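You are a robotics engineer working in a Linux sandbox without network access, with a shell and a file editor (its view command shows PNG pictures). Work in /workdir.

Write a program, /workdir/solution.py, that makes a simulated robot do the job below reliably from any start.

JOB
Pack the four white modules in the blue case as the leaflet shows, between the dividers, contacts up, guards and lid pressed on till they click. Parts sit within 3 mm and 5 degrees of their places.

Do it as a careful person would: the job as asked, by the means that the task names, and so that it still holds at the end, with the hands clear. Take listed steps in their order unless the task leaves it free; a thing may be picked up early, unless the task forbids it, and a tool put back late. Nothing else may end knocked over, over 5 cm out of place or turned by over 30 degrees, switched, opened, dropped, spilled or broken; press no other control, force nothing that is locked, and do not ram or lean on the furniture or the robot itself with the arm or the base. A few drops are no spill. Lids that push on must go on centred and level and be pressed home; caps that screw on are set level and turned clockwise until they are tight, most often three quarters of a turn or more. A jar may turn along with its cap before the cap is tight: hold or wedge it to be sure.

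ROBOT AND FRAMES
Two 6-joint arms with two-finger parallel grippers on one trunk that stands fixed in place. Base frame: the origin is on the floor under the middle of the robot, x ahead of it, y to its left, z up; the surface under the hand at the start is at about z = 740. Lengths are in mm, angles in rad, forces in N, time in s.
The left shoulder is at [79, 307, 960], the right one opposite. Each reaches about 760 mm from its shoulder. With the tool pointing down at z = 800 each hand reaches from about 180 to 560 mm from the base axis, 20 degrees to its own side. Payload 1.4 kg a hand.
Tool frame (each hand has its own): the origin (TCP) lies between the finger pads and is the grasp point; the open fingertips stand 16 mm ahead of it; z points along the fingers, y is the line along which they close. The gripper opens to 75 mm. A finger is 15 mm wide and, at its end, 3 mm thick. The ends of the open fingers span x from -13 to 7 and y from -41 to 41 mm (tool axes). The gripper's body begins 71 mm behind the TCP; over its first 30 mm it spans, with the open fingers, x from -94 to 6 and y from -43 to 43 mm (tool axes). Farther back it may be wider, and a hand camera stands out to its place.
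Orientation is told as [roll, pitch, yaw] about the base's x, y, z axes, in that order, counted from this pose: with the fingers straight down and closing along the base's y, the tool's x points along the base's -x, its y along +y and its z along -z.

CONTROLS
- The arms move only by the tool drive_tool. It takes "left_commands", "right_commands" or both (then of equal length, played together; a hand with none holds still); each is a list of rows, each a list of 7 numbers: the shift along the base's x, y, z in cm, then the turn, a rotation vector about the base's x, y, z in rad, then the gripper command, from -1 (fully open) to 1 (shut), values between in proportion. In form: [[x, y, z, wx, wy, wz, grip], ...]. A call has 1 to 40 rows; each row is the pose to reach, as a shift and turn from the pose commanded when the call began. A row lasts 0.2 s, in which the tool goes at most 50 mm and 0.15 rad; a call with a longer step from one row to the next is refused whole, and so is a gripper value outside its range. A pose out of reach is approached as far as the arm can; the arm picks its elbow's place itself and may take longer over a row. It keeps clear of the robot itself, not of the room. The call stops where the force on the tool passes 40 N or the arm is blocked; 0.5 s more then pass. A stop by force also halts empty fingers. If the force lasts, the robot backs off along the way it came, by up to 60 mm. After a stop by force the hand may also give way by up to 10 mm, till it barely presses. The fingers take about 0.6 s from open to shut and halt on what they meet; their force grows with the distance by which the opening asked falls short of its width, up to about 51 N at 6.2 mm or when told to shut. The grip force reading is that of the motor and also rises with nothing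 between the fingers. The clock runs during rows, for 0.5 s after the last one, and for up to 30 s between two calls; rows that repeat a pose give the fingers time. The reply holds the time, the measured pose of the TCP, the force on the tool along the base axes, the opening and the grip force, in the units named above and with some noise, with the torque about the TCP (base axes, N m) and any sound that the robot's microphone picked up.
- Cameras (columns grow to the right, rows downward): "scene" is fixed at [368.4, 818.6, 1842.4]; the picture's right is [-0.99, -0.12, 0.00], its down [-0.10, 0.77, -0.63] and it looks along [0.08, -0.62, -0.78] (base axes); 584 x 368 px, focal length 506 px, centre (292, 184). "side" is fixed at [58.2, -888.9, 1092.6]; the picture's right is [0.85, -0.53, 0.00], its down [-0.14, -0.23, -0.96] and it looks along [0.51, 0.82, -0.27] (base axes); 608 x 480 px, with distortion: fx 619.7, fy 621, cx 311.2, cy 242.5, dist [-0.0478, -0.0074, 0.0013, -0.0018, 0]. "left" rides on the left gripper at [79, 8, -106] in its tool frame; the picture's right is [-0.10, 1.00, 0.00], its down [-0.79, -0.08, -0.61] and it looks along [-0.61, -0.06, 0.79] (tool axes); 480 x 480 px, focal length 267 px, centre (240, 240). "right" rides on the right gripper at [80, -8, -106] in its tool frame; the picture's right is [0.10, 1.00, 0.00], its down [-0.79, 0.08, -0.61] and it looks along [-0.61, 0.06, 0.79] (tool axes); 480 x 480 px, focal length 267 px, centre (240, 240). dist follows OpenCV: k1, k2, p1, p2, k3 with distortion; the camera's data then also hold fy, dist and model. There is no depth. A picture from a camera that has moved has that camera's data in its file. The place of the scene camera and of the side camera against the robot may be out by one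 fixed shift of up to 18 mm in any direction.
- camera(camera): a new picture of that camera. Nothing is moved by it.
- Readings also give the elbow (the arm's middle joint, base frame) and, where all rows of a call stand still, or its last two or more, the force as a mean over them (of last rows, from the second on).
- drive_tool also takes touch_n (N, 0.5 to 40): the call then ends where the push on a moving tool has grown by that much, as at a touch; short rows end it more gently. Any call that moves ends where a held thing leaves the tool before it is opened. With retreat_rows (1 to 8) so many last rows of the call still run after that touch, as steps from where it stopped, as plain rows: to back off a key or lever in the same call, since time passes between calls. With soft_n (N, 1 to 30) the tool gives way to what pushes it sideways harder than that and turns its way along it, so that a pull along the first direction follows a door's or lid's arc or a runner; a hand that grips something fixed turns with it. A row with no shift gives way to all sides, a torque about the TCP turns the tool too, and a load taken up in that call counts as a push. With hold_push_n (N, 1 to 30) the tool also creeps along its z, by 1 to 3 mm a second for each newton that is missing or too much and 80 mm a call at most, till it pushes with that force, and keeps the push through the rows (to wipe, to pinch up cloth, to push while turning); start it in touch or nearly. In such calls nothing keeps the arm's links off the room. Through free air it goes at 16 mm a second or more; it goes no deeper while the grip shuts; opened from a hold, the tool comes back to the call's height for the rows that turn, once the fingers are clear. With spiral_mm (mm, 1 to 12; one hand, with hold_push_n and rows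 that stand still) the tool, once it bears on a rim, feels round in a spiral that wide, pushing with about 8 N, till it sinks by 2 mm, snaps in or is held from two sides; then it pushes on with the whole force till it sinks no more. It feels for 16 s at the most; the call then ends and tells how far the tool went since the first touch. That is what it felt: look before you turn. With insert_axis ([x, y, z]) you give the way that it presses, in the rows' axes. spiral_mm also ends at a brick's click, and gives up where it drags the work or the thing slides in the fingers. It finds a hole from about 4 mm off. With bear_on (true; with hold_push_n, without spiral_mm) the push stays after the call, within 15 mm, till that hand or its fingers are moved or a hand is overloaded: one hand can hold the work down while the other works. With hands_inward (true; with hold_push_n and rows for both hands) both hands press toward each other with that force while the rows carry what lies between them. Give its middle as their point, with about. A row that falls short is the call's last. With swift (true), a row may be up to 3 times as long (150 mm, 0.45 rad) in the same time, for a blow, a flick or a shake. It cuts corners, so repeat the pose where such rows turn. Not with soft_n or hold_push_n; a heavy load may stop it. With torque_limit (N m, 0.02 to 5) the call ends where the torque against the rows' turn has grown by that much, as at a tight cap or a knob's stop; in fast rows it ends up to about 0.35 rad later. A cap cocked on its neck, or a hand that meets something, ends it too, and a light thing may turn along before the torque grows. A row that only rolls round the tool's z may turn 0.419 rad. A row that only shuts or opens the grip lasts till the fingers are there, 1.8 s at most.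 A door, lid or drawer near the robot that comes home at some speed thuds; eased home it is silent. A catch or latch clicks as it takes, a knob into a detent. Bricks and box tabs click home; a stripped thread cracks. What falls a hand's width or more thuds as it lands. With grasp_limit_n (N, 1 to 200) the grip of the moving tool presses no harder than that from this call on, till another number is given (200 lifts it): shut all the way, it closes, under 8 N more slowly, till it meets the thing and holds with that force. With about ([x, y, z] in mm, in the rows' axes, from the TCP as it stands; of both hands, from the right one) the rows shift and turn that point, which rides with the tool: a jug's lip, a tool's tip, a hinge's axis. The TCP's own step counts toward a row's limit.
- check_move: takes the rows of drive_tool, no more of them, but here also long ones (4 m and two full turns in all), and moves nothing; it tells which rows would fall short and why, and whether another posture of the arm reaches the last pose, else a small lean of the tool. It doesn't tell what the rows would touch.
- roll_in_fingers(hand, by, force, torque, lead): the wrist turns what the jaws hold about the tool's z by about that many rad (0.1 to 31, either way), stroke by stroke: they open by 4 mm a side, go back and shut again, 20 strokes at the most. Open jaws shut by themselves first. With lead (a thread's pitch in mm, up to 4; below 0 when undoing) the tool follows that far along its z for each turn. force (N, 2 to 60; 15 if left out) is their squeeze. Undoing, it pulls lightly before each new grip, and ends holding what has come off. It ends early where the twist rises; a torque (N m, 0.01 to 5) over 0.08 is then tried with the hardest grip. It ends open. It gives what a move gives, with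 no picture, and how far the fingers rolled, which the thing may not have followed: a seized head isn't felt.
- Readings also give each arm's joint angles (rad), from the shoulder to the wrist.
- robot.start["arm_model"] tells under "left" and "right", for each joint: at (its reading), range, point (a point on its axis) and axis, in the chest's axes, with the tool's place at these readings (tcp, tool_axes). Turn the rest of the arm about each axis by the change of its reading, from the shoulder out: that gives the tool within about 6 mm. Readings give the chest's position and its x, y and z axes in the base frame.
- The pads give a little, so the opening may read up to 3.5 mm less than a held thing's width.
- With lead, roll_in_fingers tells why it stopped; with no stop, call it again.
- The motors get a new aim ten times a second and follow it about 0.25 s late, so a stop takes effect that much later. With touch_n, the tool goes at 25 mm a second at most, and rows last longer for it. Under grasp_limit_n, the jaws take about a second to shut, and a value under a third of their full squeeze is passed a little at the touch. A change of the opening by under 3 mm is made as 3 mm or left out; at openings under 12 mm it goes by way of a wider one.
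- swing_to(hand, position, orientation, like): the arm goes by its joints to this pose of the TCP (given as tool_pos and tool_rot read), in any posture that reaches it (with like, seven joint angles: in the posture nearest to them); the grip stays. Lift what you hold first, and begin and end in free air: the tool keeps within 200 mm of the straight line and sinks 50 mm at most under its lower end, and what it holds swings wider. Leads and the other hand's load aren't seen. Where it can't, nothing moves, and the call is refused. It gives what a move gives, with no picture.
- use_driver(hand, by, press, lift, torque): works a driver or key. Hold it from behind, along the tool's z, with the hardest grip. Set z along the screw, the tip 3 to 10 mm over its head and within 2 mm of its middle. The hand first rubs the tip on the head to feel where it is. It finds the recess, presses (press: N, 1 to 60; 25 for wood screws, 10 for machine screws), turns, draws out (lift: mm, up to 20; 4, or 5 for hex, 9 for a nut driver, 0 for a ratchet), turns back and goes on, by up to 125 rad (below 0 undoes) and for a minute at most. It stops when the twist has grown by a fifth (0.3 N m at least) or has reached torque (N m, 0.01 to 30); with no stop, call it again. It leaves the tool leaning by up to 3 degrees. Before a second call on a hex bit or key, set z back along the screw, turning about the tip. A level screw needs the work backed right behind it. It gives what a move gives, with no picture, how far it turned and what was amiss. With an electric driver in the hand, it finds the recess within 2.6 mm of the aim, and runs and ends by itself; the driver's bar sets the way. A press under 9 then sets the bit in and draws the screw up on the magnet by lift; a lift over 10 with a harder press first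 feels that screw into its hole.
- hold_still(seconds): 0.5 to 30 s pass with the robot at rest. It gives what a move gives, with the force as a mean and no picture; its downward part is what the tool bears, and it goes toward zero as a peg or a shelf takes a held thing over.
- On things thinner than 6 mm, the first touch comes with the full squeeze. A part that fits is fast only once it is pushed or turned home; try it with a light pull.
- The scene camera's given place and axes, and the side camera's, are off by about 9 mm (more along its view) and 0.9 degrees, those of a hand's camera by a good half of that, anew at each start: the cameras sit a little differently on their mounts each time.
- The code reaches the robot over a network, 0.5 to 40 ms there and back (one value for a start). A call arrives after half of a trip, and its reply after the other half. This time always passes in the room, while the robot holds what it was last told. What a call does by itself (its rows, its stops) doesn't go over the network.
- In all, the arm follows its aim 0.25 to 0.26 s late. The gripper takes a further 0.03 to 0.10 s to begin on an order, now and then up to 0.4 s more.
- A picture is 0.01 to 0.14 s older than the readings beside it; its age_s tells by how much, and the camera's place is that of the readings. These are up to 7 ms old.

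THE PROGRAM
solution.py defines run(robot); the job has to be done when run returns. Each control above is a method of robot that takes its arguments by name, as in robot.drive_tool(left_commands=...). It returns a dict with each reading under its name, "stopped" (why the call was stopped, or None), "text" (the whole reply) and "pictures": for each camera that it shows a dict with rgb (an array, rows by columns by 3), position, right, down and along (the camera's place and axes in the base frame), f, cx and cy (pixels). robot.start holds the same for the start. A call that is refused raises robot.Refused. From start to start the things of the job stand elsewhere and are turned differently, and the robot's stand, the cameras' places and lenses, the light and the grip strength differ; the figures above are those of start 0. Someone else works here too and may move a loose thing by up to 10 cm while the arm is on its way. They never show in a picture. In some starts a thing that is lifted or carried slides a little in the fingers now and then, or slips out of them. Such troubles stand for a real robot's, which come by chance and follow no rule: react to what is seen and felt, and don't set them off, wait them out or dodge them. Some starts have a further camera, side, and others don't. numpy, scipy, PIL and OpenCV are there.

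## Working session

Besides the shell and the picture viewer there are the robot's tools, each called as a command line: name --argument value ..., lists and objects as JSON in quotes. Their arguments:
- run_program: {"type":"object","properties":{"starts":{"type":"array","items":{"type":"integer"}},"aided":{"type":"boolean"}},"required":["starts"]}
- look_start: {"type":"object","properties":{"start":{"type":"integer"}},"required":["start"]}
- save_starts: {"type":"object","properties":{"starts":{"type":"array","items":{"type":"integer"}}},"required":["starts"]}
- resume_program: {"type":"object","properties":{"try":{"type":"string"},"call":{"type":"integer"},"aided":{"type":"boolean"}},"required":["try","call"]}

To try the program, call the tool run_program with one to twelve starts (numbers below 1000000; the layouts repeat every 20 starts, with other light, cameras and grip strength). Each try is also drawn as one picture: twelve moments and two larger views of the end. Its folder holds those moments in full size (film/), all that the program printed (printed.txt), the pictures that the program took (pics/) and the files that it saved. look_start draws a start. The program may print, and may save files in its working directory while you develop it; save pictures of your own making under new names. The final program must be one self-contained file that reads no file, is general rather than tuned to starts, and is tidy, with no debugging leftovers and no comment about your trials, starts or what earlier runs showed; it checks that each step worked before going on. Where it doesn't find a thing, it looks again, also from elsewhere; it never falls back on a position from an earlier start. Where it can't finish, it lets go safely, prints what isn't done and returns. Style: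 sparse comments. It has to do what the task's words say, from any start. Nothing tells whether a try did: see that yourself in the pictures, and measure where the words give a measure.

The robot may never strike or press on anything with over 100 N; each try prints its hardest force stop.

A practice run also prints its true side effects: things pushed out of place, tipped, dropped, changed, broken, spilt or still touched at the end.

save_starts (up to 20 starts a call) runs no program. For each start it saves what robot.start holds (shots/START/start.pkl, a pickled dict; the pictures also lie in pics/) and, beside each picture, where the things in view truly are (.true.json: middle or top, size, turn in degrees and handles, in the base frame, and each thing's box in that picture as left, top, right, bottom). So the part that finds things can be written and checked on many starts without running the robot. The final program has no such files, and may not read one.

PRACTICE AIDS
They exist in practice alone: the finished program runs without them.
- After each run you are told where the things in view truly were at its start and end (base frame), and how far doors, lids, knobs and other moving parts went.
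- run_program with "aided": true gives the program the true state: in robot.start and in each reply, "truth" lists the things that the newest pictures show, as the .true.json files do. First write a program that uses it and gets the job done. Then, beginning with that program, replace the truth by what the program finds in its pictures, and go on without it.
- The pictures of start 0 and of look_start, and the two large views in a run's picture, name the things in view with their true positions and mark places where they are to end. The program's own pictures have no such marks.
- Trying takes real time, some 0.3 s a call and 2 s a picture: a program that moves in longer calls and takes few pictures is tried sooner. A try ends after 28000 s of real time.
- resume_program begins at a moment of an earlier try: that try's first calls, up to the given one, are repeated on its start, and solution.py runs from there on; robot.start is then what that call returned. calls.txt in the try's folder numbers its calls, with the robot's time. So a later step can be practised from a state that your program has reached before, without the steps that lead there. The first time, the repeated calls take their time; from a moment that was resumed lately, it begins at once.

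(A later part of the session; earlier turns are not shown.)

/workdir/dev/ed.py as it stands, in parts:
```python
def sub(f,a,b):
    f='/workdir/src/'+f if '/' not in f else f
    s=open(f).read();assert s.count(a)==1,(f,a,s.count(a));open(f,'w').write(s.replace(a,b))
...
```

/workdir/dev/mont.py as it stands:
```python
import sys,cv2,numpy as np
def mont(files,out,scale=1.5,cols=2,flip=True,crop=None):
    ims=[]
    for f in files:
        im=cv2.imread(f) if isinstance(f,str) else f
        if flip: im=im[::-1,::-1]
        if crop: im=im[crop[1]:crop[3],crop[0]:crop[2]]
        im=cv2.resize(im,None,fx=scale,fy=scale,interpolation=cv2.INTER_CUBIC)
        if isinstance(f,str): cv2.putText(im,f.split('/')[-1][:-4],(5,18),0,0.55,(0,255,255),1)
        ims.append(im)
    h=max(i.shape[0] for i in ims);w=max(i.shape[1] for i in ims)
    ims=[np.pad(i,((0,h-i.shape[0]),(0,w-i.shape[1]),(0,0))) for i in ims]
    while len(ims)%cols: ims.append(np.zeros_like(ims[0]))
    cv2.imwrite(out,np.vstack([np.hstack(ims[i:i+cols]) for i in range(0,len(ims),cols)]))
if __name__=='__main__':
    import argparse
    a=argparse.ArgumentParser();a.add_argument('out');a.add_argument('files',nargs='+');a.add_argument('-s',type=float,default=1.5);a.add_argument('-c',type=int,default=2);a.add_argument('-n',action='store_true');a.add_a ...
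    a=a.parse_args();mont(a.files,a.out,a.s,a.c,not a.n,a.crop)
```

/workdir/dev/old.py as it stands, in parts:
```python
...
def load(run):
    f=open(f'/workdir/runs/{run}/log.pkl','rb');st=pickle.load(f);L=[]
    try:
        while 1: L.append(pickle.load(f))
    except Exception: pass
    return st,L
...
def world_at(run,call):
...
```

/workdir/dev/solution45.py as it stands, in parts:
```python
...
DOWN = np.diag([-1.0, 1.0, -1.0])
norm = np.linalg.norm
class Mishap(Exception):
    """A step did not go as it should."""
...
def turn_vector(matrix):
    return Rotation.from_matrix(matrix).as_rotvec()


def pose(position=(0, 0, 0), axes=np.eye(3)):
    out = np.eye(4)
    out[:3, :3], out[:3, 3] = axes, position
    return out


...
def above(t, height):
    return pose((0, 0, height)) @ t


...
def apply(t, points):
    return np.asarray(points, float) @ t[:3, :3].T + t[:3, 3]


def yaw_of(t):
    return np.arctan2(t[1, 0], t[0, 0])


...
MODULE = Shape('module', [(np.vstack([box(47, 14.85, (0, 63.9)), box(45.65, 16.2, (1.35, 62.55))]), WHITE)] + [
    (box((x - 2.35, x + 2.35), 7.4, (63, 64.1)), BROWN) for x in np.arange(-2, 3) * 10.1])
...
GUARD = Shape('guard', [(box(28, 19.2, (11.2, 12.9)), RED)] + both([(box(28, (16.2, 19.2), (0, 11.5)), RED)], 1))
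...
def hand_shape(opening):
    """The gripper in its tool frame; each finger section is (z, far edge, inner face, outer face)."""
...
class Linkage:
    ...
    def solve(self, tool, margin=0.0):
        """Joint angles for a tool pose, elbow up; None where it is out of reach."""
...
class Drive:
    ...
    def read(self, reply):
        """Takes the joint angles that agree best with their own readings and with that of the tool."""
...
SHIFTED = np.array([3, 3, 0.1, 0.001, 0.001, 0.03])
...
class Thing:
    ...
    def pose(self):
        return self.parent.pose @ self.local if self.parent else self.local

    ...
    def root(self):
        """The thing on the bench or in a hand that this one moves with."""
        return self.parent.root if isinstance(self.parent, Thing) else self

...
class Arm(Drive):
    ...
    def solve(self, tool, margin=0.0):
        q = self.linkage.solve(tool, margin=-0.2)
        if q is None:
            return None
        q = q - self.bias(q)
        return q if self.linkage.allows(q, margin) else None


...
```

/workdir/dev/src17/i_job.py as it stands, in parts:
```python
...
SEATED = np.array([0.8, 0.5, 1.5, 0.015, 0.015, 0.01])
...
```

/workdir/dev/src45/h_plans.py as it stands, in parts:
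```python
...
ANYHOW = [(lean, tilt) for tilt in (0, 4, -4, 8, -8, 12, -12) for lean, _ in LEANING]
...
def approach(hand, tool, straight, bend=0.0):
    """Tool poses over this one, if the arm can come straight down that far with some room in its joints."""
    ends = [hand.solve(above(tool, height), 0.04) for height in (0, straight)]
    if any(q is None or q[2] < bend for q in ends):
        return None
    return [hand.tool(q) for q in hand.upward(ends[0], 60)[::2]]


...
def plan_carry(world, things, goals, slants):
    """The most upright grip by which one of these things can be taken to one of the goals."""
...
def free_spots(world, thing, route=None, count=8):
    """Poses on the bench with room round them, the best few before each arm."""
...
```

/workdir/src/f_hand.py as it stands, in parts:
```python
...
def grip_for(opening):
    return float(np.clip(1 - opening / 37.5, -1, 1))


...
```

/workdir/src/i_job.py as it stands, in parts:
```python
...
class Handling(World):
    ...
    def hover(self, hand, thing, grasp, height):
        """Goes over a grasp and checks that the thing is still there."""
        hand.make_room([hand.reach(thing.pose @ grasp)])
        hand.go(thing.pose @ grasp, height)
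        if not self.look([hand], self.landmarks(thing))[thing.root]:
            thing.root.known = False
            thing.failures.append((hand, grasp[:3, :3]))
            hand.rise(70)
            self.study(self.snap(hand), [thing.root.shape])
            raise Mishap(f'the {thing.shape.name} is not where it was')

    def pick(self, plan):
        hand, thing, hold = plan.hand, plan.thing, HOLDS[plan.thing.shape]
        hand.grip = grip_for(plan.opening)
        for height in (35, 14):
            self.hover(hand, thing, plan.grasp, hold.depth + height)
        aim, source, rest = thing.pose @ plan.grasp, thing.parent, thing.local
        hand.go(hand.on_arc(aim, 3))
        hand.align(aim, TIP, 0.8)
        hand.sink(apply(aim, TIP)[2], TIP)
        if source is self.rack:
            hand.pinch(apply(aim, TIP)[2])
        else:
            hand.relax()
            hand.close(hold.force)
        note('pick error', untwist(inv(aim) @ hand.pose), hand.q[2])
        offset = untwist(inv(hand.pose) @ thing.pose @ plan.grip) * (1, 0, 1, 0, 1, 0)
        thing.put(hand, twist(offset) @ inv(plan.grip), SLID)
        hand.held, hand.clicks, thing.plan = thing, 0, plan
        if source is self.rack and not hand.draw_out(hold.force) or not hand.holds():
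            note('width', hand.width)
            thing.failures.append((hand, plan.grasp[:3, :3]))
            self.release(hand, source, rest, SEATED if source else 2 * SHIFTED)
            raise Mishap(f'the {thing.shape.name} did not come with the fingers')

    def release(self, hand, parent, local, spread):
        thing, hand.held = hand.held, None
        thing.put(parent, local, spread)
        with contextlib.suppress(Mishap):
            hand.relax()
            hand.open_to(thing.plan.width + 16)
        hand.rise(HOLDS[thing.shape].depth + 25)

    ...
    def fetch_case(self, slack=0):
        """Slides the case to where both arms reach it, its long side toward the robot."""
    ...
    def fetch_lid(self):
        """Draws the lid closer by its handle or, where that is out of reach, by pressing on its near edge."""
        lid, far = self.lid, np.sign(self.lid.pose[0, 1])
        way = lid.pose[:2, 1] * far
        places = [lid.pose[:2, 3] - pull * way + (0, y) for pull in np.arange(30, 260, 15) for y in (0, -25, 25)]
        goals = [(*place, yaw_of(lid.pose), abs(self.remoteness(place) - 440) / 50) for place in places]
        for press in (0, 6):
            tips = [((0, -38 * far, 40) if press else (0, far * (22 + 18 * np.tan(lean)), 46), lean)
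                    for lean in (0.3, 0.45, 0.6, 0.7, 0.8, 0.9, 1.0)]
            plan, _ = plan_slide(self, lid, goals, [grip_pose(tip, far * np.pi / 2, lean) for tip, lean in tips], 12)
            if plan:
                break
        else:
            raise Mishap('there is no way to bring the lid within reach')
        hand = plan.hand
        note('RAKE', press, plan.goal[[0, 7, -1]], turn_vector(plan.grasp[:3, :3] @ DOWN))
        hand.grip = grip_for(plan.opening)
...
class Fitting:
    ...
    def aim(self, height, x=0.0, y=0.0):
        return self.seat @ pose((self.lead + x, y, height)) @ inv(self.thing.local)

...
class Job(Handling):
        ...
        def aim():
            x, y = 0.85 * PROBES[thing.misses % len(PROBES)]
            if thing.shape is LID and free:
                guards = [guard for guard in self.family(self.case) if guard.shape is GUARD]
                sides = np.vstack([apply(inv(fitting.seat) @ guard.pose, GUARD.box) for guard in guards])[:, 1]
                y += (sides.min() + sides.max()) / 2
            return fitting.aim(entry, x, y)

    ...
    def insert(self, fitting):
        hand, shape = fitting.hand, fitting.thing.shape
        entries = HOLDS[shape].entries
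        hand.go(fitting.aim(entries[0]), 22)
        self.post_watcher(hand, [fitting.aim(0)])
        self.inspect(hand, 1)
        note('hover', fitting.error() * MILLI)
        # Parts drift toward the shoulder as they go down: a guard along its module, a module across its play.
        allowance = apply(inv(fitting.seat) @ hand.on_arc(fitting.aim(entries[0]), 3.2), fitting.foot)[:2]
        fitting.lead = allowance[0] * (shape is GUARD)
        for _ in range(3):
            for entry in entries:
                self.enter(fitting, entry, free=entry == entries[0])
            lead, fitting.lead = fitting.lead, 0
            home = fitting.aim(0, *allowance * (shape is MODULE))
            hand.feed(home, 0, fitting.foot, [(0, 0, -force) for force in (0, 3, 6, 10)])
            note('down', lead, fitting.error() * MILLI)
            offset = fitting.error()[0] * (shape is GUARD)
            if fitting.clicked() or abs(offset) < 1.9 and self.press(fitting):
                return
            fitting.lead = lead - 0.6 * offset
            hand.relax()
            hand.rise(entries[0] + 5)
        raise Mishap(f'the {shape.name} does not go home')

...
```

```bash
cd /workdir && cat > dev/body2.py <<'EOF'
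exec(open('/workdir/dev/lib.py').read());exec(open('/workdir/dev/old.py').read())
C=hand_shape(75).corners
for d in sorted(glob.glob('/workdir/runs/0[34]*/log.pkl')):
    run=d.split('/')[-2]
    if run<'036': continue
    st,L=load(run)
    last=None
    for i,(name,k,e) in enumerate(L):
        if not isinstance(e,dict) or name!='drive_tool': continue
        side='left' if 'left_commands' in k else 'right'
        axes=Rotation.from_euler('xyz',e[side+'_tool_rot']).as_matrix()@DOWN
        T=pose(e[side+'_tool_pos'],axes)
        P=apply(T,C);j=P[:,0].argmin()
        if P[j,0]<165 and T[2,3]<830 and (last is None or norm(P[j]-last)>40):
            last=P[j];print(run,i+1,side,T[:3,3],P[j],'BODY' if "robot's body" in e['text'] else '')
EOF
python3 dev/body2.py; ls runs/044_start244 runs/045_start256
```

```text
036_start231 39 right [ 248.4 -444.2  823.6] [ 145.  -406.6  938.1] 
036_start231 110 left [265.9 175.2 778.6] [149.5 214.2 911.5] 
036_start231 380 right [ 248.5 -446.   807.8] [ 143.5 -408.7  920.9] 
036_start231 622 left [260.8 178.2 802.1] [145.7 218.1 935.8] 
036_start231 626 left [264.  173.8 759.9] [148.  215.4 892.3] 
039_start233 73 right [ 305.1 -135.4  825.8] [ 135.5 -146.7  887.6] 
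039_start237 42 right [ 318.7 -686.2  820.9] [ 151.  -739.8  954.2] 
039_start237 82 right [ 297.5 -244.6  826.2] [ 163.9 -420.1  837.6] 
040_start233 202 right [ 266.7 -571.3  824.2] [ 100.1 -507.9  954.5] 
040_start233 241 right [ 269.5 -579.3  822.1] [ 152.2 -580.5  925.4] 
040_start233 245 right [ 273.  -580.5  773.3] [ 154.8 -581.6  875.5] 
040_start233 355 right [ 314.5 -606.   823.4] [ 164.2 -700.5  858.2] 
040_start233 363 right [ 337.9 -642.3  801.3] [ 163.1 -759.5  868.2] 
040_start235 75 right [ 275.5 -380.2  823.7] [ 164.8 -360.3  935.9] 
040_start235 182 right [ 270.9 -519.5  810. ] [ 156.6 -530.1  949.8] 
040_start235 189 right [ 258.9 -512.   826.5] [ 105.4 -533.4  919.8] 
040_start235 228 right [ 267.2 -497.1  825.5] [ 163.5 -454.7  938.1] 
040_start235 238 right [ 270.4 -496.2  769.4] [ 164.9 -453.5  880.1] 
040_start235 243 right [ 250.2 -506.9  785.6] [ 148.7 -568.5  922.1] 
040_start235 350 right [271.6 125.4 814.2] [109.2 142.2 962.9] 
040_start237 43 right [ 317.7 -685.5  819.7] [ 150.  -740.   952.6] 
040_start238 205 right [ 346.8 -267.2  822.8] [ 159.4 -153.8  850.8] 
040_start240 79 right [ 354.9 -254.6  825.3] [ 163.8 -146.9  851. ] 
040_start243 46 right [ 274.3 -173.3  820.3] [ 134.9 -236.   917. ] 
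040_start243 213 left [ 262.5 -130.7  811.4] [147.9   9.2 812.4] 
041_start233 42 right [ 295.7 -123.5  812.6] [158.  -46.8 901.4] 
041_start237 45 right [ 323.3 -680.8  815.5] [ 155.8 -737.3  947.8] 
041_start237 184 right [ 281.9 -642.5  824.2] [ 133.7 -683.9  956.5] 
041_start237 294 right [ 295.1 -514.8  819.9] [ 138.  -538.5  906.5] 
041_start238 166 right [ 350.  -248.2  826.2] [ 158.7 -152.6  881.3] 
041_start240 69 right [ 353.3 -238.   827.3] [ 160.4 -145.4  881.8] 
041_start243 49 right [ 289.  -152.2  817.4] [ 152.7 -218.9  915.9] 
041_start243 271 right [ 319.6 -673.3  826. ] [ 158.9 -762.2  948.6] 
041_start243 275 right [ 317.9 -673.8  776.4] [ 157.  -762.4  899. ] 
041_start243 315 right [ 276.8 -693.5  824. ] [ 159.6 -679.6  926.4] 
043_start235 530 right [ 271.5 -519.6  808.2] [ 157.4 -530.9  918. ] 
043_start241 501 right [ 331.4 -568.3  825.8] [ 161.4 -706.5  853.6] 
046_start251 41 right [ 240.8 -449.8  822.5] [ 138.8 -407.   936.4] 
046_start251 111 left [282.  173.8 759.6] [164.8 210.2 892.5] 
046_start251 124 right [ 285.  -242.4  802.1] [ 141.6 -245.   912.4] 
runs/044_start244:
calls.txt
film
film.png
pics
printed.txt
solution.py

runs/045_start256:
calls.txt
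film
film.png
pics
printed.txt
solution.py
```

```bash
cd /workdir && cat > /tmp/e.py <<'EOF'
exec(open('/workdir/dev/ed.py').read())
sub('h_plans.py','''    """Tool poses over this one, if the arm can come straight down that far with some room in its joints."""
    ends = [hand.solve(above(tool, height), 0.04) for height in (0, straight)]
    if any(q is None or q[2] < bend for q in ends):
        return None
''','''    """Tool poses over this one, if the arm can come straight down that far, clear of its limits and the trunk."""
    ends = [hand.solve(above(tool, height), 0.04) for height in (0, straight)]
    x, y, _ = apply(tool, hand_shape(75).corners).T
    if any(q is None or q[2] < bend for q in ends) or ((x < 145) & (np.abs(y) < 330)).any():
        return None
''')
sub('i_job.py','''            thing.root.known = False
            thing.failures.append((hand, grasp[:3, :3]))
''','''            thing.root.known = False
''')
sub('i_job.py','''        hand.grip = grip_for(plan.opening)
        for height in (35, 14):
''','''        hand.grip = grip_for(plan.opening)
        # A grasp counts as failed until the thing has come with the fingers.
        thing.failures.append((hand, plan.grasp[:3, :3]))
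        for height in (35, 14):
''')
sub('i_job.py','''            note('width', hand.width)
            thing.failures.append((hand, plan.grasp[:3, :3]))
            self.release(hand, source, rest, SEATED if source else 2 * SHIFTED)
            raise Mishap(f'the {thing.shape.name} did not come with the fingers')
''','''            note('width', hand.width)
            self.release(hand, source, rest, SEATED if source else 2 * SHIFTED)
            raise Mishap(f'the {thing.shape.name} did not come with the fingers')
        thing.failures.pop()
''')
sub('i_job.py','home = fitting.aim(0, *allowance * (shape is MODULE))','home = fitting.aim(0, *1.6 * allowance * (shape is MODULE))')
EOF
python3 /tmp/e.py && cat > /tmp/t.py <<'EOF'
exec(open('/workdir/dev/lib.py').read());exec(open('/workdir/dev/old.py').read())
def note(*a): pass
J,v=world_at('046_start251',123)
J.ends=[-700,700]
for t in J.things: print(t.shape.name,t.pose[:3,3],np.degrees(yaw_of(t.pose)).round(),t.known)
g=min([t for t in J.things if t.shape is GUARD],key=lambda t:norm(t.pose[:2,3]-(293,-241)))
for k in range(4):
    t0=time.time();p=plan_carry(J,[g],free_spots(J,g),ANYHOW)
    print(time.time()-t0,p and (p.hand.side,np.degrees(turn_vector(p.grasp[:3,:3]@DOWN)),p.goal[:2,3],p.opening))
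    if not p: break
    g.failures+=[(p.hand,p.grasp[:3,:3])]*2
EOF
python3 /tmp/t.py; grep -n "failures" src/*.py
```

```text
case [ 471.7 -294.4  739.8] -86.0 True
lid [ 634.3 -561.3  740.1] 72.0 True
rack [492.3  -2.9 740.2] -88.0 True
cross divider [447.3  -4.  748.2] -88.0 True
long divider [492.1  -2.9 748.1] -88.0 True
long divider [537.2  -1.2 748. ] -88.0 True
module [ 254.4 -447.6  740. ] -37.0 True
module [ 310.8 -567.5  740. ] 10.0 True
module [ 348.2 -648.8  740. ] -11.0 True
module [ 450.8 -520.   740. ] 13.0 True
guard [346.7 269.5 740. ] -5.0 True
guard [467.7 270.7 740. ] -4.0 True
guard [270.9 192.  740. ] -27.0 True
guard [ 298.1 -230.9  740. ] -9.0 True
0.027819156646728516 ('right', array([0., 0., 0.]), array([ 314., -270.]), 62.4)
0.02154994010925293 ('right', array([ 0., -8.,  0.]), array([ 314., -270.]), 62.4)
0.024808168411254883 ('right', array([0., 8., 0.]), array([ 314., -270.]), 62.4)
0.028122663497924805 ('right', array([  0., -16.,   0.]), array([ 314., -270.]), 62.4)
src/e_filter.py:71:        self.fit, self.plan, self.misses, self.failures = None, None, 0, []
src/h_plans.py:40:    return sum(who is hand and np.allclose(grasp[:3, :3], axes, atol=0.1) for who, axes in thing.failures) > 1
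src/i_job.py:82:        thing.failures.append((hand, plan.grasp[:3, :3]))
src/i_job.py:102:        thing.failures.pop()
src/i_job.py:146:            thing.failures.append((plan.hand, plan.grasp[:3, :3]))
src/i_job.py:151:            thing.sightings, thing.failures = 0, []
src/i_job.py:441:    def regain(self, failures):
src/i_job.py:443:        for hand in sorted(self.hands[::(-1) ** failures], key=lambda hand: hand.adrift):
src/i_job.py:456:            if hand.held and (hand.held.plan.aside or failures in (3, 6) and hand.held.shape not in PLATES):
src/i_job.py:458:            elif failures > 1:
src/i_job.py:465:        for failures in range(10):
src/i_job.py:467:                self.regain(failures)
src/i_job.py:471:                if failures == 9 or isinstance(mishap, Lost):
```

```bash
cd /workdir && sed -i 's/,123)/,134)/' /tmp/t.py && sed -i 's/p=plan_carry(J,\[g\],free_spots(J,g),ANYHOW)/p=plan_carry(J,[g],free_spots(J,g,route),ANYHOW)/' /tmp/t.py && python3 - <<'EOF'
s=open('/tmp/t.py').read()
s=s.replace("for k in range(4):","""class Stop(Exception): pass
def sa(thing,r=None):
    global route
    route=r;print('aside',thing.pose[:3,3]);raise Stop
J.set_aside=sa
try: J.fetch_case()
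except Stop: pass
for k in range(6):""")
s=s.replace("p.opening))","p.opening,apply(g.pose@p.grasp,hand_shape(75).corners)[:,0].min()))")
open('/tmp/t.py','w').write(s)
EOF
python3 /tmp/t.py | tail -9
```

```text
guard [271.2 192.2 740. ] -27.0 True
guard [ 297.3 -231.6  739.9] -9.0 True
aside [ 297.3 -231.6  739.9]
0.17751097679138184 ('right', array([ -4. , -16. ,   0.6]), array([ 474., -610.]), 62.4, np.float64(146.13326011765182))
0.3884093761444092 ('right', array([-11.9, -15.9,   1.7]), array([ 474., -610.]), 62.4, np.float64(148.9211249693627))
0.41840410232543945 ('right', array([ 0., -8.,  0.]), array([ 454., -610.]), 54.4, np.float64(162.55287193654837))
0.5002250671386719 ('right', array([ 8. , -8. , -0.6]), array([ 454., -610.]), 54.4, np.float64(159.40505185542216))
0.5175163745880127 ('right', array([-8. , -8. ,  0.6]), array([ 454., -610.]), 54.4, np.float64(165.7769258803378))
0.8859643936157227 ('left', array([-11.9, -15.9,   1.7]), array([354., 390.]), 50.4, np.float64(148.9211249693627))
```

```bash
cd /workdir && cat > /tmp/e.py <<'EOF'
exec(open('/workdir/dev/ed.py').read())
sub('h_plans.py','''    """Tool poses over this one, if the arm can come straight down that far, clear of its limits and the trunk."""''',
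'''    """Tool poses over this one, if the arm can come straight down; with bend, well off full reach and the trunk."""''')
sub('h_plans.py',"or ((x < 145) & (np.abs(y) < 330)).any():","or bend and ((x < 160) & (np.abs(y) < 330)).any():")
sub('i_job.py',"for lean in (0.3, 0.45, 0.6, 0.7, 0.8, 0.9, 1.0)]","for lean in (0.3, 0.45, 0.6, 0.7, 0.8, 0.9, 1.0)]")
EOF
python3 /tmp/e.py; python3 /tmp/t.py | tail -7; python3 dev/build.py && awk 'length>120' solution.py; grep -n "note(\|MILLI" solution.py; python3 -m pyflakes solution.py 2>&1 | head; python3 -c "import solution" ; wc -l solution.py; diff solution.py dev/solution44.py
```

```text
aside [ 297.3 -231.6  739.9]
0.3730309009552002 ('right', array([ 0., -8.,  0.]), array([ 454., -610.]), 54.4, np.float64(162.55287193654837))
0.47788429260253906 ('right', array([-8. , -8. ,  0.6]), array([ 454., -610.]), 54.4, np.float64(165.7769258803378))
0.5915734767913818 ('right', array([  0., -16.,   0.]), array([ 474., -610.]), 50.4, np.float64(144.754525296311))
0.6007447242736816 ('right', array([  0., -24.,   0.]), array([ 474., -610.]), 50.4, np.float64(129.84790155490376))
0.6279637813568115 ('right', array([  0., -32.,   0.]), array([ 454., -610.]), 50.4, np.float64(118.12314118741992))
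0.718862771987915 ('left', array([ -3.9, -32. ,   1.1]), array([354., 390.]), 50.4, np.float64(118.97157945634902))
python3.13: No module named pyflakes
1871 solution.py
943,945c943,946
<     def flex(self, q, force, point):
<         """How far the joints give when a point of the tool exerts this force."""
<         return force @ self.linkage.slopes(q, apply(self.linkage.chain(q)[0], point))[:3] / STIFFNESS
---
>     def strain(self, q, ways, force, point):
>         """Command for q, with what more it takes for a point of the tool to exert this force."""
>         slopes = self.linkage.slopes(q, apply(self.linkage.chain(q)[0], point))
>         return self.lead(q, ways) + force @ slopes[:3] / STIFFNESS
948c949
<         command = self.lead(q, ways) + self.flex(q, force, point)
---
>         command = self.strain(q, ways, force, point)
984c985
<         full = self.lead(self.q, np.sign(turning) * (np.abs(turning) > 100)) + self.flex(self.q, force, TIP)
---
>         full = self.strain(self.q, np.sign(turning) * (np.abs(turning) > 100), force, TIP)
1229c1230
<     """Tool poses over this one, if the arm can come straight down; with bend, well off full reach and the trunk."""
---
>     """Tool poses over this one, if the arm can come straight down that far with some room in its joints."""
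1231,1232c1232
<     x, y, _ = apply(tool, hand_shape(75).corners).T
<     if any(q is None or q[2] < bend for q in ends) or bend and ((x < 160) & (np.abs(y) < 330)).any():
---
>     if any(q is None or q[2] < bend for q in ends):
1454a1455
>             thing.failures.append((hand, grasp[:3, :3]))
1462,1463d1462
<         # A grasp counts as failed until the thing has come with the fingers.
<         thing.failures.append((hand, plan.grasp[:3, :3]))
1478a1478
>             thing.failures.append((hand, plan.grasp[:3, :3]))
1481d1480
<         thing.failures.pop()
1532c1531
<     def drag(self, plan, press=0):
---
>     def drag(self, plan):
1538c1537
<         hand.follow([q + hand.flex(q, np.array([0, 0, -press]), TIP) for q in path], free=False)
---
>         hand.follow(path, free=False)
1575c1574
<         """Draws the lid closer by its handle or, where that is out of reach, by pressing on its near edge."""
---
>         """Draws the lid closer by its handle."""
1580,1586c1579,1582
<         for press in (0, 6):
<             tips = [((0, -38 * far, 40) if press else (0, far * (22 + 18 * np.tan(lean)), 46), lean)
<                     for lean in (0.3, 0.45, 0.6, 0.7, 0.8, 0.9, 1.0)]
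<             plan, _ = plan_slide(self, lid, goals, [grip_pose(tip, far * np.pi / 2, lean) for tip, lean in tips], 12)
<             if plan:
<                 break
<         else:
---
>         grips = [grip_pose((0, far * (22 + 18 * np.tan(lean)), 46), far * np.pi / 2, lean)
>                  for lean in (0.3, 0.45, 0.6, 0.7, 0.8, 0.9, 1.0)]
>         plan, _ = plan_slide(self, lid, goals, grips, 12)
>         if plan is None:
1593,1596c1589,1590
<         hand.sink(apply(aim, TIP)[2] - press, TIP)
<         if press:
<             hand.push(press, TIP)
<         self.drag(plan, press)
---
>         hand.sink(apply(aim, TIP)[2], TIP)
>         self.drag(plan)
1713,1715c1707,1709
<         # Parts drift toward the shoulder as they go down: a guard along its module, a module across its play.
<         allowance = apply(inv(fitting.seat) @ hand.on_arc(fitting.aim(entries[0]), 3.2), fitting.foot)[:2]
<         fitting.lead = allowance[0] * (shape is GUARD)
---
>         if shape is GUARD:
>             # Nothing guides a guard along its module, and it drifts on the shoulder's arc.
>             fitting.lead = apply(inv(fitting.seat) @ hand.on_arc(fitting.aim(0), 3), fitting.foot)[0]
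1720,1721c1714
<             home = fitting.aim(0, *1.6 * allowance * (shape is MODULE))
<             hand.feed(home, 0, fitting.foot, [(0, 0, -force) for force in (0, 3, 6, 10)])
---
>             hand.feed(fitting.aim(0), 0, fitting.foot, [(0, 0, -force) for force in (0, 3, 6, 10)])
```

```bash
cd /workdir && cp solution.py dev/solution47.py && rm -rf dev/src47 && cp -r src dev/src47 && rm -rf __pycache__
```

```text
(no output)
```

run_program --starts '[268,269,270,271,272,273,274,275,276,277,278,279]'

```text
start 268: the program ran to its end; ended at 1063 s after 686 calls; force stops 0; side effects: none; picture: runs/047_start268/film.png
truly, at the start (base frame, mm): transit case middle [571.0, -112.0, 764.0], turned -103.0 degrees; long divider middle [595.0, 180.0, 771.0], turned -90.0 degrees; long divider middle [640.0, 180.0, 771.0], turned -90.0 degrees; cross divider middle [550.0, 180.0, 771.0], turned -90.0 degrees; white module middle [404.0, -256.0, 772.0], turned -22.0 degrees; white module middle [405.0, -341.0, 772.0], turned -8.0 degrees; white module middle [445.0, -398.0, 772.0], turned 3.0 degrees; white module middle [414.0, -462.0, 772.0], turned -11.0 degrees; contact guard middle [437.0, -49.0, 746.0], turned 19.0 degrees; contact guard middle [380.0, 107.0, 746.0], turned -16.0 degrees; contact guard middle [429.0, 185.0, 746.0], turned -171.0 degrees; contact guard middle [464.0, 284.0, 746.0], turned 28.0 degrees; case lid middle [612.0, -375.0, 773.0], turned -89.0 degrees
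truly, at the end (base frame, mm): transit case middle [366.0, -10.0, 764.0], turned -92.0 degrees; long divider middle [380.0, -10.0, 767.0], turned 88.0 degrees; long divider middle [352.0, -9.0, 767.0], turned 88.0 degrees; cross divider middle [365.0, -9.0, 767.0], turned -1.0 degrees; white module middle [334.0, 42.0, 776.0], turned 88.0 degrees; white module middle [400.0, 39.0, 776.0], turned 87.0 degrees; white module middle [330.0, -59.0, 776.0], turned 88.0 degrees; white module middle [396.0, -58.0, 776.0], turned 88.0 degrees; contact guard middle [330.0, -59.0, 805.0], turned 88.0 degrees; contact guard middle [334.0, 42.0, 805.0], turned -92.0 degrees; contact guard middle [400.0, 39.0, 805.0], turned 87.0 degrees; contact guard middle [396.0, -58.0, 805.0], turned -92.0 degrees; case lid middle [366.0, -10.0, 812.0], turned 88.0 degrees
The case is packed and its lid has clicked.

start 269: the program ran to its end; ended at 336 s after 187 calls; force stops 0; side effects: none; picture: runs/047_start269/film.png
truly, at the start (base frame, mm): transit case middle [439.0, -265.0, 764.0], turned 165.0 degrees; long divider middle [545.0, 30.0, 771.0], turned -90.0 degrees; long divider middle [590.0, 30.0, 771.0], turned -90.0 degrees; cross divider middle [500.0, 30.0, 771.0], turned -90.0 degrees; white module middle [403.0, -404.0, 772.0], turned 14.0 degrees; white module middle [349.0, -491.0, 772.0], turned 7.0 degrees; white module middle [475.0, -476.0, 772.0], turned -19.0 degrees; white module middle [478.0, -586.0, 772.0], turned -75.0 degrees; contact guard middle [484.0, -85.0, 746.0], turned -15.0 degrees; contact guard middle [399.0, -133.0, 746.0], turned 37.0 degrees; contact guard middle [379.0, 29.0, 746.0], turned 21.0 degrees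; contact guard middle [456.0, 142.0, 746.0], turned -10.0 degrees; case lid middle [657.0, -514.0, 773.0], turned -111.0 degrees
truly, at the end (base frame, mm): transit case middle [355.0, 2.0, 764.0], turned 85.0 degrees; long divider middle [545.0, 30.0, 771.0], turned -90.0 degrees; long divider middle [323.0, 207.0, 763.0], turned 161.0 degrees; cross divider middle [500.0, 30.0, 771.0], turned -90.0 degrees; white module middle [403.0, -404.0, 772.0], turned 14.0 degrees; white module middle [349.0, -491.0, 772.0], turned 7.0 degrees; white module middle [475.0, -476.0, 772.0], turned -19.0 degrees; white module middle [478.0, -586.0, 772.0], turned -75.0 degrees; contact guard middle [484.0, -85.0, 746.0], turned -15.0 degrees; contact guard middle [366.0, -636.0, 746.0], turned -50.0 degrees; contact guard middle [362.0, 284.0, 746.0], turned -4.0 degrees; contact guard middle [485.0, 271.0, 746.0], turned -4.0 degrees; case lid middle [657.0, -514.0, 773.0], turned -111.0 degrees
Stopped: the left arm cannot reach its aim. Not packed: 2 x long divider, 1 x cross divider, 4 x module, 4 x guard, 1 x lid

start 270: the program ran to its end; ended at 1089 s after 734 calls; force stops 0; side effects: none; picture: runs/047_start270/film.png
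truly, at the start (base frame, mm): transit case middle [536.0, -47.0, 764.0], turned -90.0 degrees; long divider middle [545.0, 230.0, 771.0], turned -90.0 degrees; long divider middle [590.0, 230.0, 771.0], turned -90.0 degrees; cross divider middle [500.0, 230.0, 771.0], turned -90.0 degrees; white module middle [370.0, -209.0, 772.0], turned 18.0 degrees; white module middle [398.0, -298.0, 772.0], turned -8.0 degrees; white module middle [406.0, -369.0, 772.0], turned 9.0 degrees; white module middle [462.0, -471.0, 772.0], turned 13.0 degrees; contact guard middle [330.0, 61.0, 746.0], turned -3.0 degrees; contact guard middle [376.0, 148.0, 746.0], turned -28.0 degrees; contact guard middle [462.0, 130.0, 746.0], turned -22.0 degrees; contact guard middle [415.0, 294.0, 746.0], turned -46.0 degrees; case lid middle [560.0, -296.0, 773.0], turned -85.0 degrees
truly, at the end (base frame, mm): transit case middle [370.0, 3.0, 764.0], turned -89.0 degrees; long divider middle [384.0, 3.0, 767.0], turned -89.0 degrees; long divider middle [355.0, 3.0, 767.0], turned 90.0 degrees; cross divider middle [369.0, 3.0, 767.0], turned 1.0 degrees; white module middle [336.0, -46.0, 776.0], turned 90.0 degrees; white module middle [401.0, 52.0, 776.0], turned 91.0 degrees; white module middle [335.0, 53.0, 776.0], turned 90.0 degrees; white module middle [402.0, -45.0, 776.0], turned 90.0 degrees; contact guard middle [335.0, 53.0, 805.0], turned -89.0 degrees; contact guard middle [401.0, 52.0, 805.0], turned -89.0 degrees; contact guard middle [336.0, -46.0, 805.0], turned -89.0 degrees; contact guard middle [402.0, -45.0, 805.0], turned -90.0 degrees; case lid middle [370.0, 3.0, 812.0], turned 91.0 degrees
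The case is packed and its lid has clicked.

start 271: the program ran to its end; ended at 1438 s after 899 calls; force stops 0; side effects: none; picture: runs/047_start271/film.png
truly, at the start (base frame, mm): transit case middle [465.0, -310.0, 764.0], turned -88.0 degrees; long divider middle [495.0, -20.0, 771.0], turned -90.0 degrees; long divider middle [540.0, -20.0, 771.0], turned -90.0 degrees; cross divider middle [450.0, -20.0, 771.0], turned -90.0 degrees; white module middle [271.0, -339.0, 772.0], turned 32.0 degrees; white module middle [434.0, -534.0, 772.0], turned 10.0 degrees; white module middle [294.0, -576.0, 772.0], turned 7.0 degrees; white module middle [328.0, -658.0, 772.0], turned -13.0 degrees; contact guard middle [341.0, -176.0, 746.0], turned -3.0 degrees; contact guard middle [318.0, -106.0, 746.0], turned 19.0 degrees; contact guard middle [303.0, 21.0, 746.0], turned -8.0 degrees; contact guard middle [304.0, 98.0, 746.0], turned -20.0 degrees; case lid middle [615.0, -581.0, 773.0], turned -111.0 degrees
truly, at the end (base frame, mm): transit case middle [348.0, -23.0, 764.0], turned -92.0 degrees; long divider middle [334.0, -23.0, 767.0], turned -92.0 degrees; long divider middle [362.0, -24.0, 767.0], turned 88.0 degrees; cross divider middle [348.0, -23.0, 767.0], turned 178.0 degrees; white module middle [379.0, -73.0, 776.0], turned -92.0 degrees; white module middle [316.0, 28.0, 776.0], turned 88.0 degrees; white module middle [314.0, -70.0, 776.0], turned 88.0 degrees; white module middle [381.0, 26.0, 776.0], turned 88.0 degrees; contact guard middle [316.0, 28.0, 805.0], turned 88.0 degrees; contact guard middle [381.0, 26.0, 805.0], turned -92.0 degrees; contact guard middle [379.0, -73.0, 805.0], turned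 -92.0 degrees; contact guard middle [314.0, -70.0, 805.0], turned -92.0 degrees; case lid middle [348.0, -23.0, 812.0], turned -92.0 degrees
The case is packed and its lid has clicked.

start 272: the program ran to its end; ended at 1271 s after 840 calls; force stops 0; side effects: none; picture: runs/047_start272/film.png
truly, at the start (base frame, mm): transit case middle [572.0, -113.0, 764.0], turned -42.0 degrees; long divider middle [595.0, 180.0, 771.0], turned -90.0 degrees; long divider middle [640.0, 180.0, 771.0], turned -90.0 degrees; cross divider middle [550.0, 180.0, 771.0], turned -90.0 degrees; white module middle [368.0, -207.0, 772.0], turned -10.0 degrees; white module middle [415.0, -344.0, 772.0], turned 11.0 degrees; white module middle [419.0, -414.0, 772.0], turned -8.0 degrees; white module middle [462.0, -504.0, 772.0], turned 78.0 degrees; contact guard middle [406.0, 50.0, 746.0], turned -16.0 degrees; contact guard middle [359.0, 117.0, 746.0], turned -5.0 degrees; contact guard middle [404.0, 188.0, 746.0], turned 0.0 degrees; contact guard middle [529.0, 293.0, 746.0], turned 6.0 degrees; case lid middle [603.0, -395.0, 773.0], turned -92.0 degrees
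truly, at the end (base frame, mm): transit case middle [390.0, -11.0, 764.0], turned -91.0 degrees; long divider middle [377.0, -10.0, 767.0], turned 89.0 degrees; long divider middle [405.0, -11.0, 767.0], turned 89.0 degrees; cross divider middle [391.0, -10.0, 767.0], turned 178.0 degrees; white module middle [355.0, -58.0, 776.0], turned 89.0 degrees; white module middle [423.0, -61.0, 776.0], turned 89.0 degrees; white module middle [424.0, 38.0, 776.0], turned 89.0 degrees; white module middle [358.0, 40.0, 776.0], turned 89.0 degrees; contact guard middle [424.0, 38.0, 805.0], turned -91.0 degrees; contact guard middle [423.0, -61.0, 805.0], turned -91.0 degrees; contact guard middle [355.0, -58.0, 805.0], turned -91.0 degrees; contact guard middle [358.0, 40.0, 805.0], turned -91.0 degrees; case lid middle [390.0, -11.0, 812.0], turned -91.0 degrees
The case is packed and its lid has clicked.

start 273: the program ran to its end; ended at 1081 s after 739 calls; force stops 0; side effects: none; picture: runs/047_start273/film.png
truly, at the start (base frame, mm): transit case middle [545.0, -39.0, 764.0], turned -107.0 degrees; long divider middle [545.0, 230.0, 771.0], turned -90.0 degrees; long divider middle [590.0, 230.0, 771.0], turned -90.0 degrees; cross divider middle [500.0, 230.0, 771.0], turned -90.0 degrees; white module middle [406.0, -229.0, 772.0], turned -5.0 degrees; white module middle [401.0, -294.0, 772.0], turned -12.0 degrees; white module middle [393.0, -376.0, 772.0], turned 0.0 degrees; white module middle [393.0, -459.0, 772.0], turned 23.0 degrees; contact guard middle [403.0, 29.0, 746.0], turned 17.0 degrees; contact guard middle [313.0, 92.0, 746.0], turned 12.0 degrees; contact guard middle [416.0, 144.0, 746.0], turned 0.0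 degrees; contact guard middle [501.0, 343.0, 746.0], turned -105.0 degrees; case lid middle [587.0, -329.0, 773.0], turned -92.0 degrees
truly, at the end (base frame, mm): transit case middle [360.0, -28.0, 764.0], turned -100.0 degrees; long divider middle [374.0, -31.0, 767.0], turned -100.0 degrees; long divider middle [346.0, -26.0, 767.0], turned 80.0 degrees; cross divider middle [360.0, -28.0, 767.0], turned -10.0 degrees; white module middle [399.0, 15.0, 776.0], turned 80.0 degrees; white module middle [336.0, 27.0, 776.0], turned 80.0 degrees; white module middle [319.0, -70.0, 776.0], turned 80.0 degrees; white module middle [384.0, -82.0, 776.0], turned 80.0 degrees; contact guard middle [399.0, 15.0, 805.0], turned -99.0 degrees; contact guard middle [336.0, 27.0, 805.0], turned -100.0 degrees; contact guard middle [319.0, -70.0, 805.0], turned -99.0 degrees; contact guard middle [384.0, -82.0, 805.0], turned 80.0 degrees; case lid middle [360.0, -28.0, 812.0], turned -100.0 degrees
The case is packed and its lid has clicked.

start 274: the program ran to its end; ended at 1252 s after 830 calls; force stops 0; side effects: none; picture: runs/047_start274/film.png
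truly, at the start (base frame, mm): transit case middle [560.0, -101.0, 764.0], turned -86.0 degrees; long divider middle [595.0, 180.0, 771.0], turned -90.0 degrees; long divider middle [640.0, 180.0, 771.0], turned -90.0 degrees; cross divider middle [550.0, 180.0, 771.0], turned -90.0 degrees; white module middle [383.0, -234.0, 772.0], turned 0.0 degrees; white module middle [478.0, -304.0, 772.0], turned -23.0 degrees; white module middle [381.0, -419.0, 772.0], turned 3.0 degrees; white module middle [410.0, -506.0, 772.0], turned 2.0 degrees; contact guard middle [400.0, -11.0, 746.0], turned 9.0 degrees; contact guard middle [543.0, 65.0, 746.0], turned 4.0 degrees; contact guard middle [379.0, 114.0, 746.0], turned -26.0 degrees; contact guard middle [426.0, 238.0, 746.0], turned -176.0 degrees; case lid middle [633.0, -367.0, 773.0], turned -107.0 degrees
truly, at the end (base frame, mm): transit case middle [369.0, 38.0, 764.0], turned -98.0 degrees; long divider middle [355.0, 40.0, 767.0], turned 82.0 degrees; long divider middle [383.0, 36.0, 767.0], turned 82.0 degrees; cross divider middle [369.0, 38.0, 767.0], turned 172.0 degrees; white module middle [394.0, -16.0, 776.0], turned 81.0 degrees; white module middle [328.0, -6.0, 776.0], turned 81.0 degrees; white module middle [407.0, 84.0, 776.0], turned 81.0 degrees; white module middle [342.0, 92.0, 776.0], turned 82.0 degrees; contact guard middle [394.0, -16.0, 805.0], turned -99.0 degrees; contact guard middle [342.0, 92.0, 805.0], turned -98.0 degrees; contact guard middle [328.0, -6.0, 805.0], turned -98.0 degrees; contact guard middle [407.0, 84.0, 805.0], turned 81.0 degrees; case lid middle [369.0, 38.0, 812.0], turned -99.0 degrees
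The case is packed and its lid has clicked.

start 275: the program ran to its end; ended at 1203 s after 783 calls; force stops 0; side effects: none; picture: runs/047_start275/film.png
truly, at the start (base frame, mm): transit case middle [462.0, -311.0, 764.0], turned -75.0 degrees; long divider middle [495.0, -20.0, 771.0], turned -90.0 degrees; long divider middle [540.0, -20.0, 771.0], turned -90.0 degrees; cross divider middle [450.0, -20.0, 771.0], turned -90.0 degrees; white module middle [284.0, -401.0, 772.0], turned 31.0 degrees; white module middle [268.0, -521.0, 772.0], turned -7.0 degrees; white module middle [388.0, -617.0, 772.0], turned 7.0 degrees; white module middle [363.0, -688.0, 772.0], turned 172.0 degrees; contact guard middle [307.0, -201.0, 746.0], turned 8.0 degrees; contact guard middle [334.0, -81.0, 746.0], turned -30.0 degrees; contact guard middle [342.0, 3.0, 746.0], turned -22.0 degrees; contact guard middle [440.0, 122.0, 746.0], turned -141.0 degrees; case lid middle [559.0, -593.0, 773.0], turned -89.0 degrees
truly, at the end (base frame, mm): transit case middle [339.0, -22.0, 764.0], turned -90.0 degrees; long divider middle [324.0, -21.0, 767.0], turned -90.0 degrees; long divider middle [353.0, -22.0, 767.0], turned -90.0 degrees; cross divider middle [339.0, -21.0, 767.0], turned 179.0 degrees; white module middle [371.0, -71.0, 776.0], turned 90.0 degrees; white module middle [306.0, -69.0, 776.0], turned 90.0 degrees; white module middle [371.0, 27.0, 776.0], turned 90.0 degrees; white module middle [306.0, 30.0, 776.0], turned -90.0 degrees; contact guard middle [371.0, -71.0, 805.0], turned 90.0 degrees; contact guard middle [306.0, 30.0, 805.0], turned -90.0 degrees; contact guard middle [306.0, -69.0, 805.0], turned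 -90.0 degrees; contact guard middle [371.0, 27.0, 805.0], turned 90.0 degrees; case lid middle [339.0, -22.0, 812.0], turned 90.0 degrees
The case is packed and its lid has clicked.

start 276: the program ran to its end; ended at 616 s after 366 calls; force stops 0; side effects: none; picture: runs/047_start276/film.png
truly, at the start (base frame, mm): transit case middle [532.0, -99.0, 764.0], turned -90.0 degrees; long divider middle [595.0, 180.0, 771.0], turned -90.0 degrees; long divider middle [640.0, 180.0, 771.0], turned -90.0 degrees; cross divider middle [550.0, 180.0, 771.0], turned -90.0 degrees; white module middle [543.0, -248.0, 772.0], turned 3.0 degrees; white module middle [429.0, -293.0, 772.0], turned -8.0 degrees; white module middle [460.0, -396.0, 772.0], turned -6.0 degrees; white module middle [429.0, -485.0, 772.0], turned 124.0 degrees; contact guard middle [387.0, -2.0, 746.0], turned -29.0 degrees; contact guard middle [356.0, 134.0, 746.0], turned -38.0 degrees; contact guard middle [347.0, 209.0, 746.0], turned -2.0 degrees; contact guard middle [461.0, 195.0, 746.0], turned 35.0 degrees; case lid middle [700.0, -373.0, 773.0], turned -94.0 degrees
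truly, at the end (base frame, mm): transit case middle [398.0, -3.0, 764.0], turned -89.0 degrees; long divider middle [616.0, 180.0, 763.0], turned -90.0 degrees; long divider middle [384.0, -3.0, 767.0], turned 91.0 degrees; cross divider middle [550.0, 180.0, 771.0], turned -90.0 degrees; white module middle [543.0, -248.0, 772.0], turned 3.0 degrees; white module middle [429.0, -293.0, 772.0], turned -8.0 degrees; white module middle [460.0, -396.0, 772.0], turned -6.0 degrees; white module middle [429.0, -485.0, 772.0], turned 124.0 degrees; contact guard middle [490.0, 381.0, 746.0], turned 10.0 degrees; contact guard middle [367.0, 335.0, 746.0], turned 22.0 degrees; contact guard middle [347.0, 209.0, 746.0], turned -2.0 degrees; contact guard middle [461.0, 195.0, 746.0], turned 35.0 degrees; case lid middle [700.0, -373.0, 773.0], turned -94.0 degrees
Stopped: the long divider did not come with the fingers. Not packed: 1 x long divider, 1 x cross divider, 4 x module, 4 x guard, 1 x lid

start 277: the program ran to its end; ended at 1027 s after 673 calls; force stops 0; side effects: none; picture: runs/047_start277/film.png
truly, at the start (base frame, mm): transit case middle [505.0, -142.0, 764.0], turned -100.0 degrees; long divider middle [545.0, 130.0, 771.0], turned -90.0 degrees; long divider middle [590.0, 130.0, 771.0], turned -90.0 degrees; cross divider middle [500.0, 130.0, 771.0], turned -90.0 degrees; white module middle [321.0, -250.0, 772.0], turned 15.0 degrees; white module middle [381.0, -363.0, 772.0], turned -33.0 degrees; white module middle [386.0, -470.0, 772.0], turned -1.0 degrees; white module middle [442.0, -578.0, 772.0], turned 6.0 degrees; contact guard middle [327.0, -89.0, 746.0], turned 33.0 degrees; contact guard middle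 [351.0, 21.0, 746.0], turned 0.0 degrees; contact guard middle [338.0, 174.0, 746.0], turned 2.0 degrees; contact guard middle [371.0, 256.0, 746.0], turned -173.0 degrees; case lid middle [616.0, -412.0, 773.0], turned -99.0 degrees
truly, at the end (base frame, mm): transit case middle [352.0, -19.0, 764.0], turned -90.0 degrees; long divider middle [366.0, -19.0, 767.0], turned 90.0 degrees; long divider middle [337.0, -19.0, 767.0], turned 90.0 degrees; cross divider middle [352.0, -20.0, 767.0], turned 0.0 degrees; white module middle [384.0, -68.0, 776.0], turned 90.0 degrees; white module middle [318.0, 32.0, 776.0], turned 91.0 degrees; white module middle [383.0, 30.0, 776.0], turned 90.0 degrees; white module middle [319.0, -69.0, 776.0], turned 90.0 degrees; contact guard middle [318.0, 32.0, 805.0], turned -90.0 degrees; contact guard middle [319.0, -69.0, 805.0], turned -90.0 degrees; contact guard middle [383.0, 30.0, 805.0], turned -90.0 degrees; contact guard middle [384.0, -68.0, 805.0], turned 90.0 degrees; case lid middle [352.0, -19.0, 812.0], turned -90.0 degrees
The case is packed and its lid has clicked.

start 278: the program ran to its end; ended at 1091 s after 715 calls; force stops 0; side effects: none; picture: runs/047_start278/film.png
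truly, at the start (base frame, mm): transit case middle [581.0, -82.0, 764.0], turned -161.0 degrees; long divider middle [595.0, 180.0, 771.0], turned -90.0 degrees; long divider middle [640.0, 180.0, 771.0], turned -90.0 degrees; cross divider middle [550.0, 180.0, 771.0], turned -90.0 degrees; white module middle [387.0, -217.0, 772.0], turned -2.0 degrees; white module middle [385.0, -335.0, 772.0], turned -35.0 degrees; white module middle [433.0, -415.0, 772.0], turned -7.0 degrees; white module middle [393.0, -494.0, 772.0], turned -24.0 degrees; contact guard middle [399.0, -44.0, 746.0], turned -34.0 degrees; contact guard middle [381.0, 33.0, 746.0], turned 26.0 degrees; contact guard middle [387.0, 149.0, 746.0], turned -4.0 degrees; contact guard middle [462.0, 285.0, 746.0], turned 168.0 degrees; case lid middle [624.0, -341.0, 773.0], turned -97.0 degrees
truly, at the end (base frame, mm): transit case middle [395.0, -36.0, 764.0], turned -90.0 degrees; long divider middle [409.0, -36.0, 767.0], turned -90.0 degrees; long divider middle [380.0, -35.0, 767.0], turned 90.0 degrees; cross divider middle [395.0, -36.0, 767.0], turned 179.0 degrees; white module middle [360.0, -87.0, 776.0], turned 90.0 degrees; white module middle [428.0, 12.0, 776.0], turned 89.0 degrees; white module middle [361.0, 15.0, 776.0], turned 90.0 degrees; white module middle [427.0, -87.0, 776.0], turned 89.0 degrees; contact guard middle [360.0, -87.0, 805.0], turned 89.0 degrees; contact guard middle [361.0, 15.0, 805.0], turned -91.0 degrees; contact guard middle [428.0, 12.0, 805.0], turned -91.0 degrees; contact guard middle [427.0, -87.0, 805.0], turned 89.0 degrees; case lid middle [395.0, -36.0, 812.0], turned -90.0 degrees
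The case is packed and its lid has clicked.

start 279: the program ran to its end; ended at 1189 s after 803 calls; force stops 0; side effects: none; picture: runs/047_start279/film.png
truly, at the start (base frame, mm): transit case middle [540.0, -85.0, 764.0], turned -83.0 degrees; long divider middle [595.0, 180.0, 771.0], turned -90.0 degrees; long divider middle [640.0, 180.0, 771.0], turned -90.0 degrees; cross divider middle [550.0, 180.0, 771.0], turned -90.0 degrees; white module middle [420.0, -258.0, 772.0], turned -33.0 degrees; white module middle [497.0, -340.0, 772.0], turned -1.0 degrees; white module middle [479.0, -414.0, 772.0], turned -10.0 degrees; white module middle [529.0, -493.0, 772.0], turned 14.0 degrees; contact guard middle [385.0, -18.0, 746.0], turned 11.0 degrees; contact guard middle [412.0, 93.0, 746.0], turned 15.0 degrees; contact guard middle [407.0, 230.0, 746.0], turned 7.0 degrees; contact guard middle [461.0, 299.0, 746.0], turned 8.0 degrees; case lid middle [673.0, -381.0, 773.0], turned -80.0 degrees
truly, at the end (base frame, mm): transit case middle [370.0, -1.0, 764.0], turned -88.0 degrees; long divider middle [356.0, -1.0, 767.0], turned 92.0 degrees; long divider middle [384.0, -1.0, 767.0], turned 92.0 degrees; cross divider middle [370.0, -1.0, 767.0], turned -179.0 degrees; white module middle [338.0, -51.0, 776.0], turned 91.0 degrees; white module middle [336.0, 47.0, 776.0], turned 91.0 degrees; white module middle [405.0, -49.0, 776.0], turned 91.0 degrees; white module middle [401.0, 49.0, 776.0], turned 91.0 degrees; contact guard middle [405.0, -49.0, 805.0], turned -89.0 degrees; contact guard middle [401.0, 49.0, 805.0], turned -89.0 degrees; contact guard middle [338.0, -51.0, 805.0], turned -89.0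 degrees; contact guard middle [336.0, 47.0, 805.0], turned -89.0 degrees; case lid middle [370.0, -1.0, 812.0], turned 91.0 degrees
The case is packed and its lid has clicked.
```

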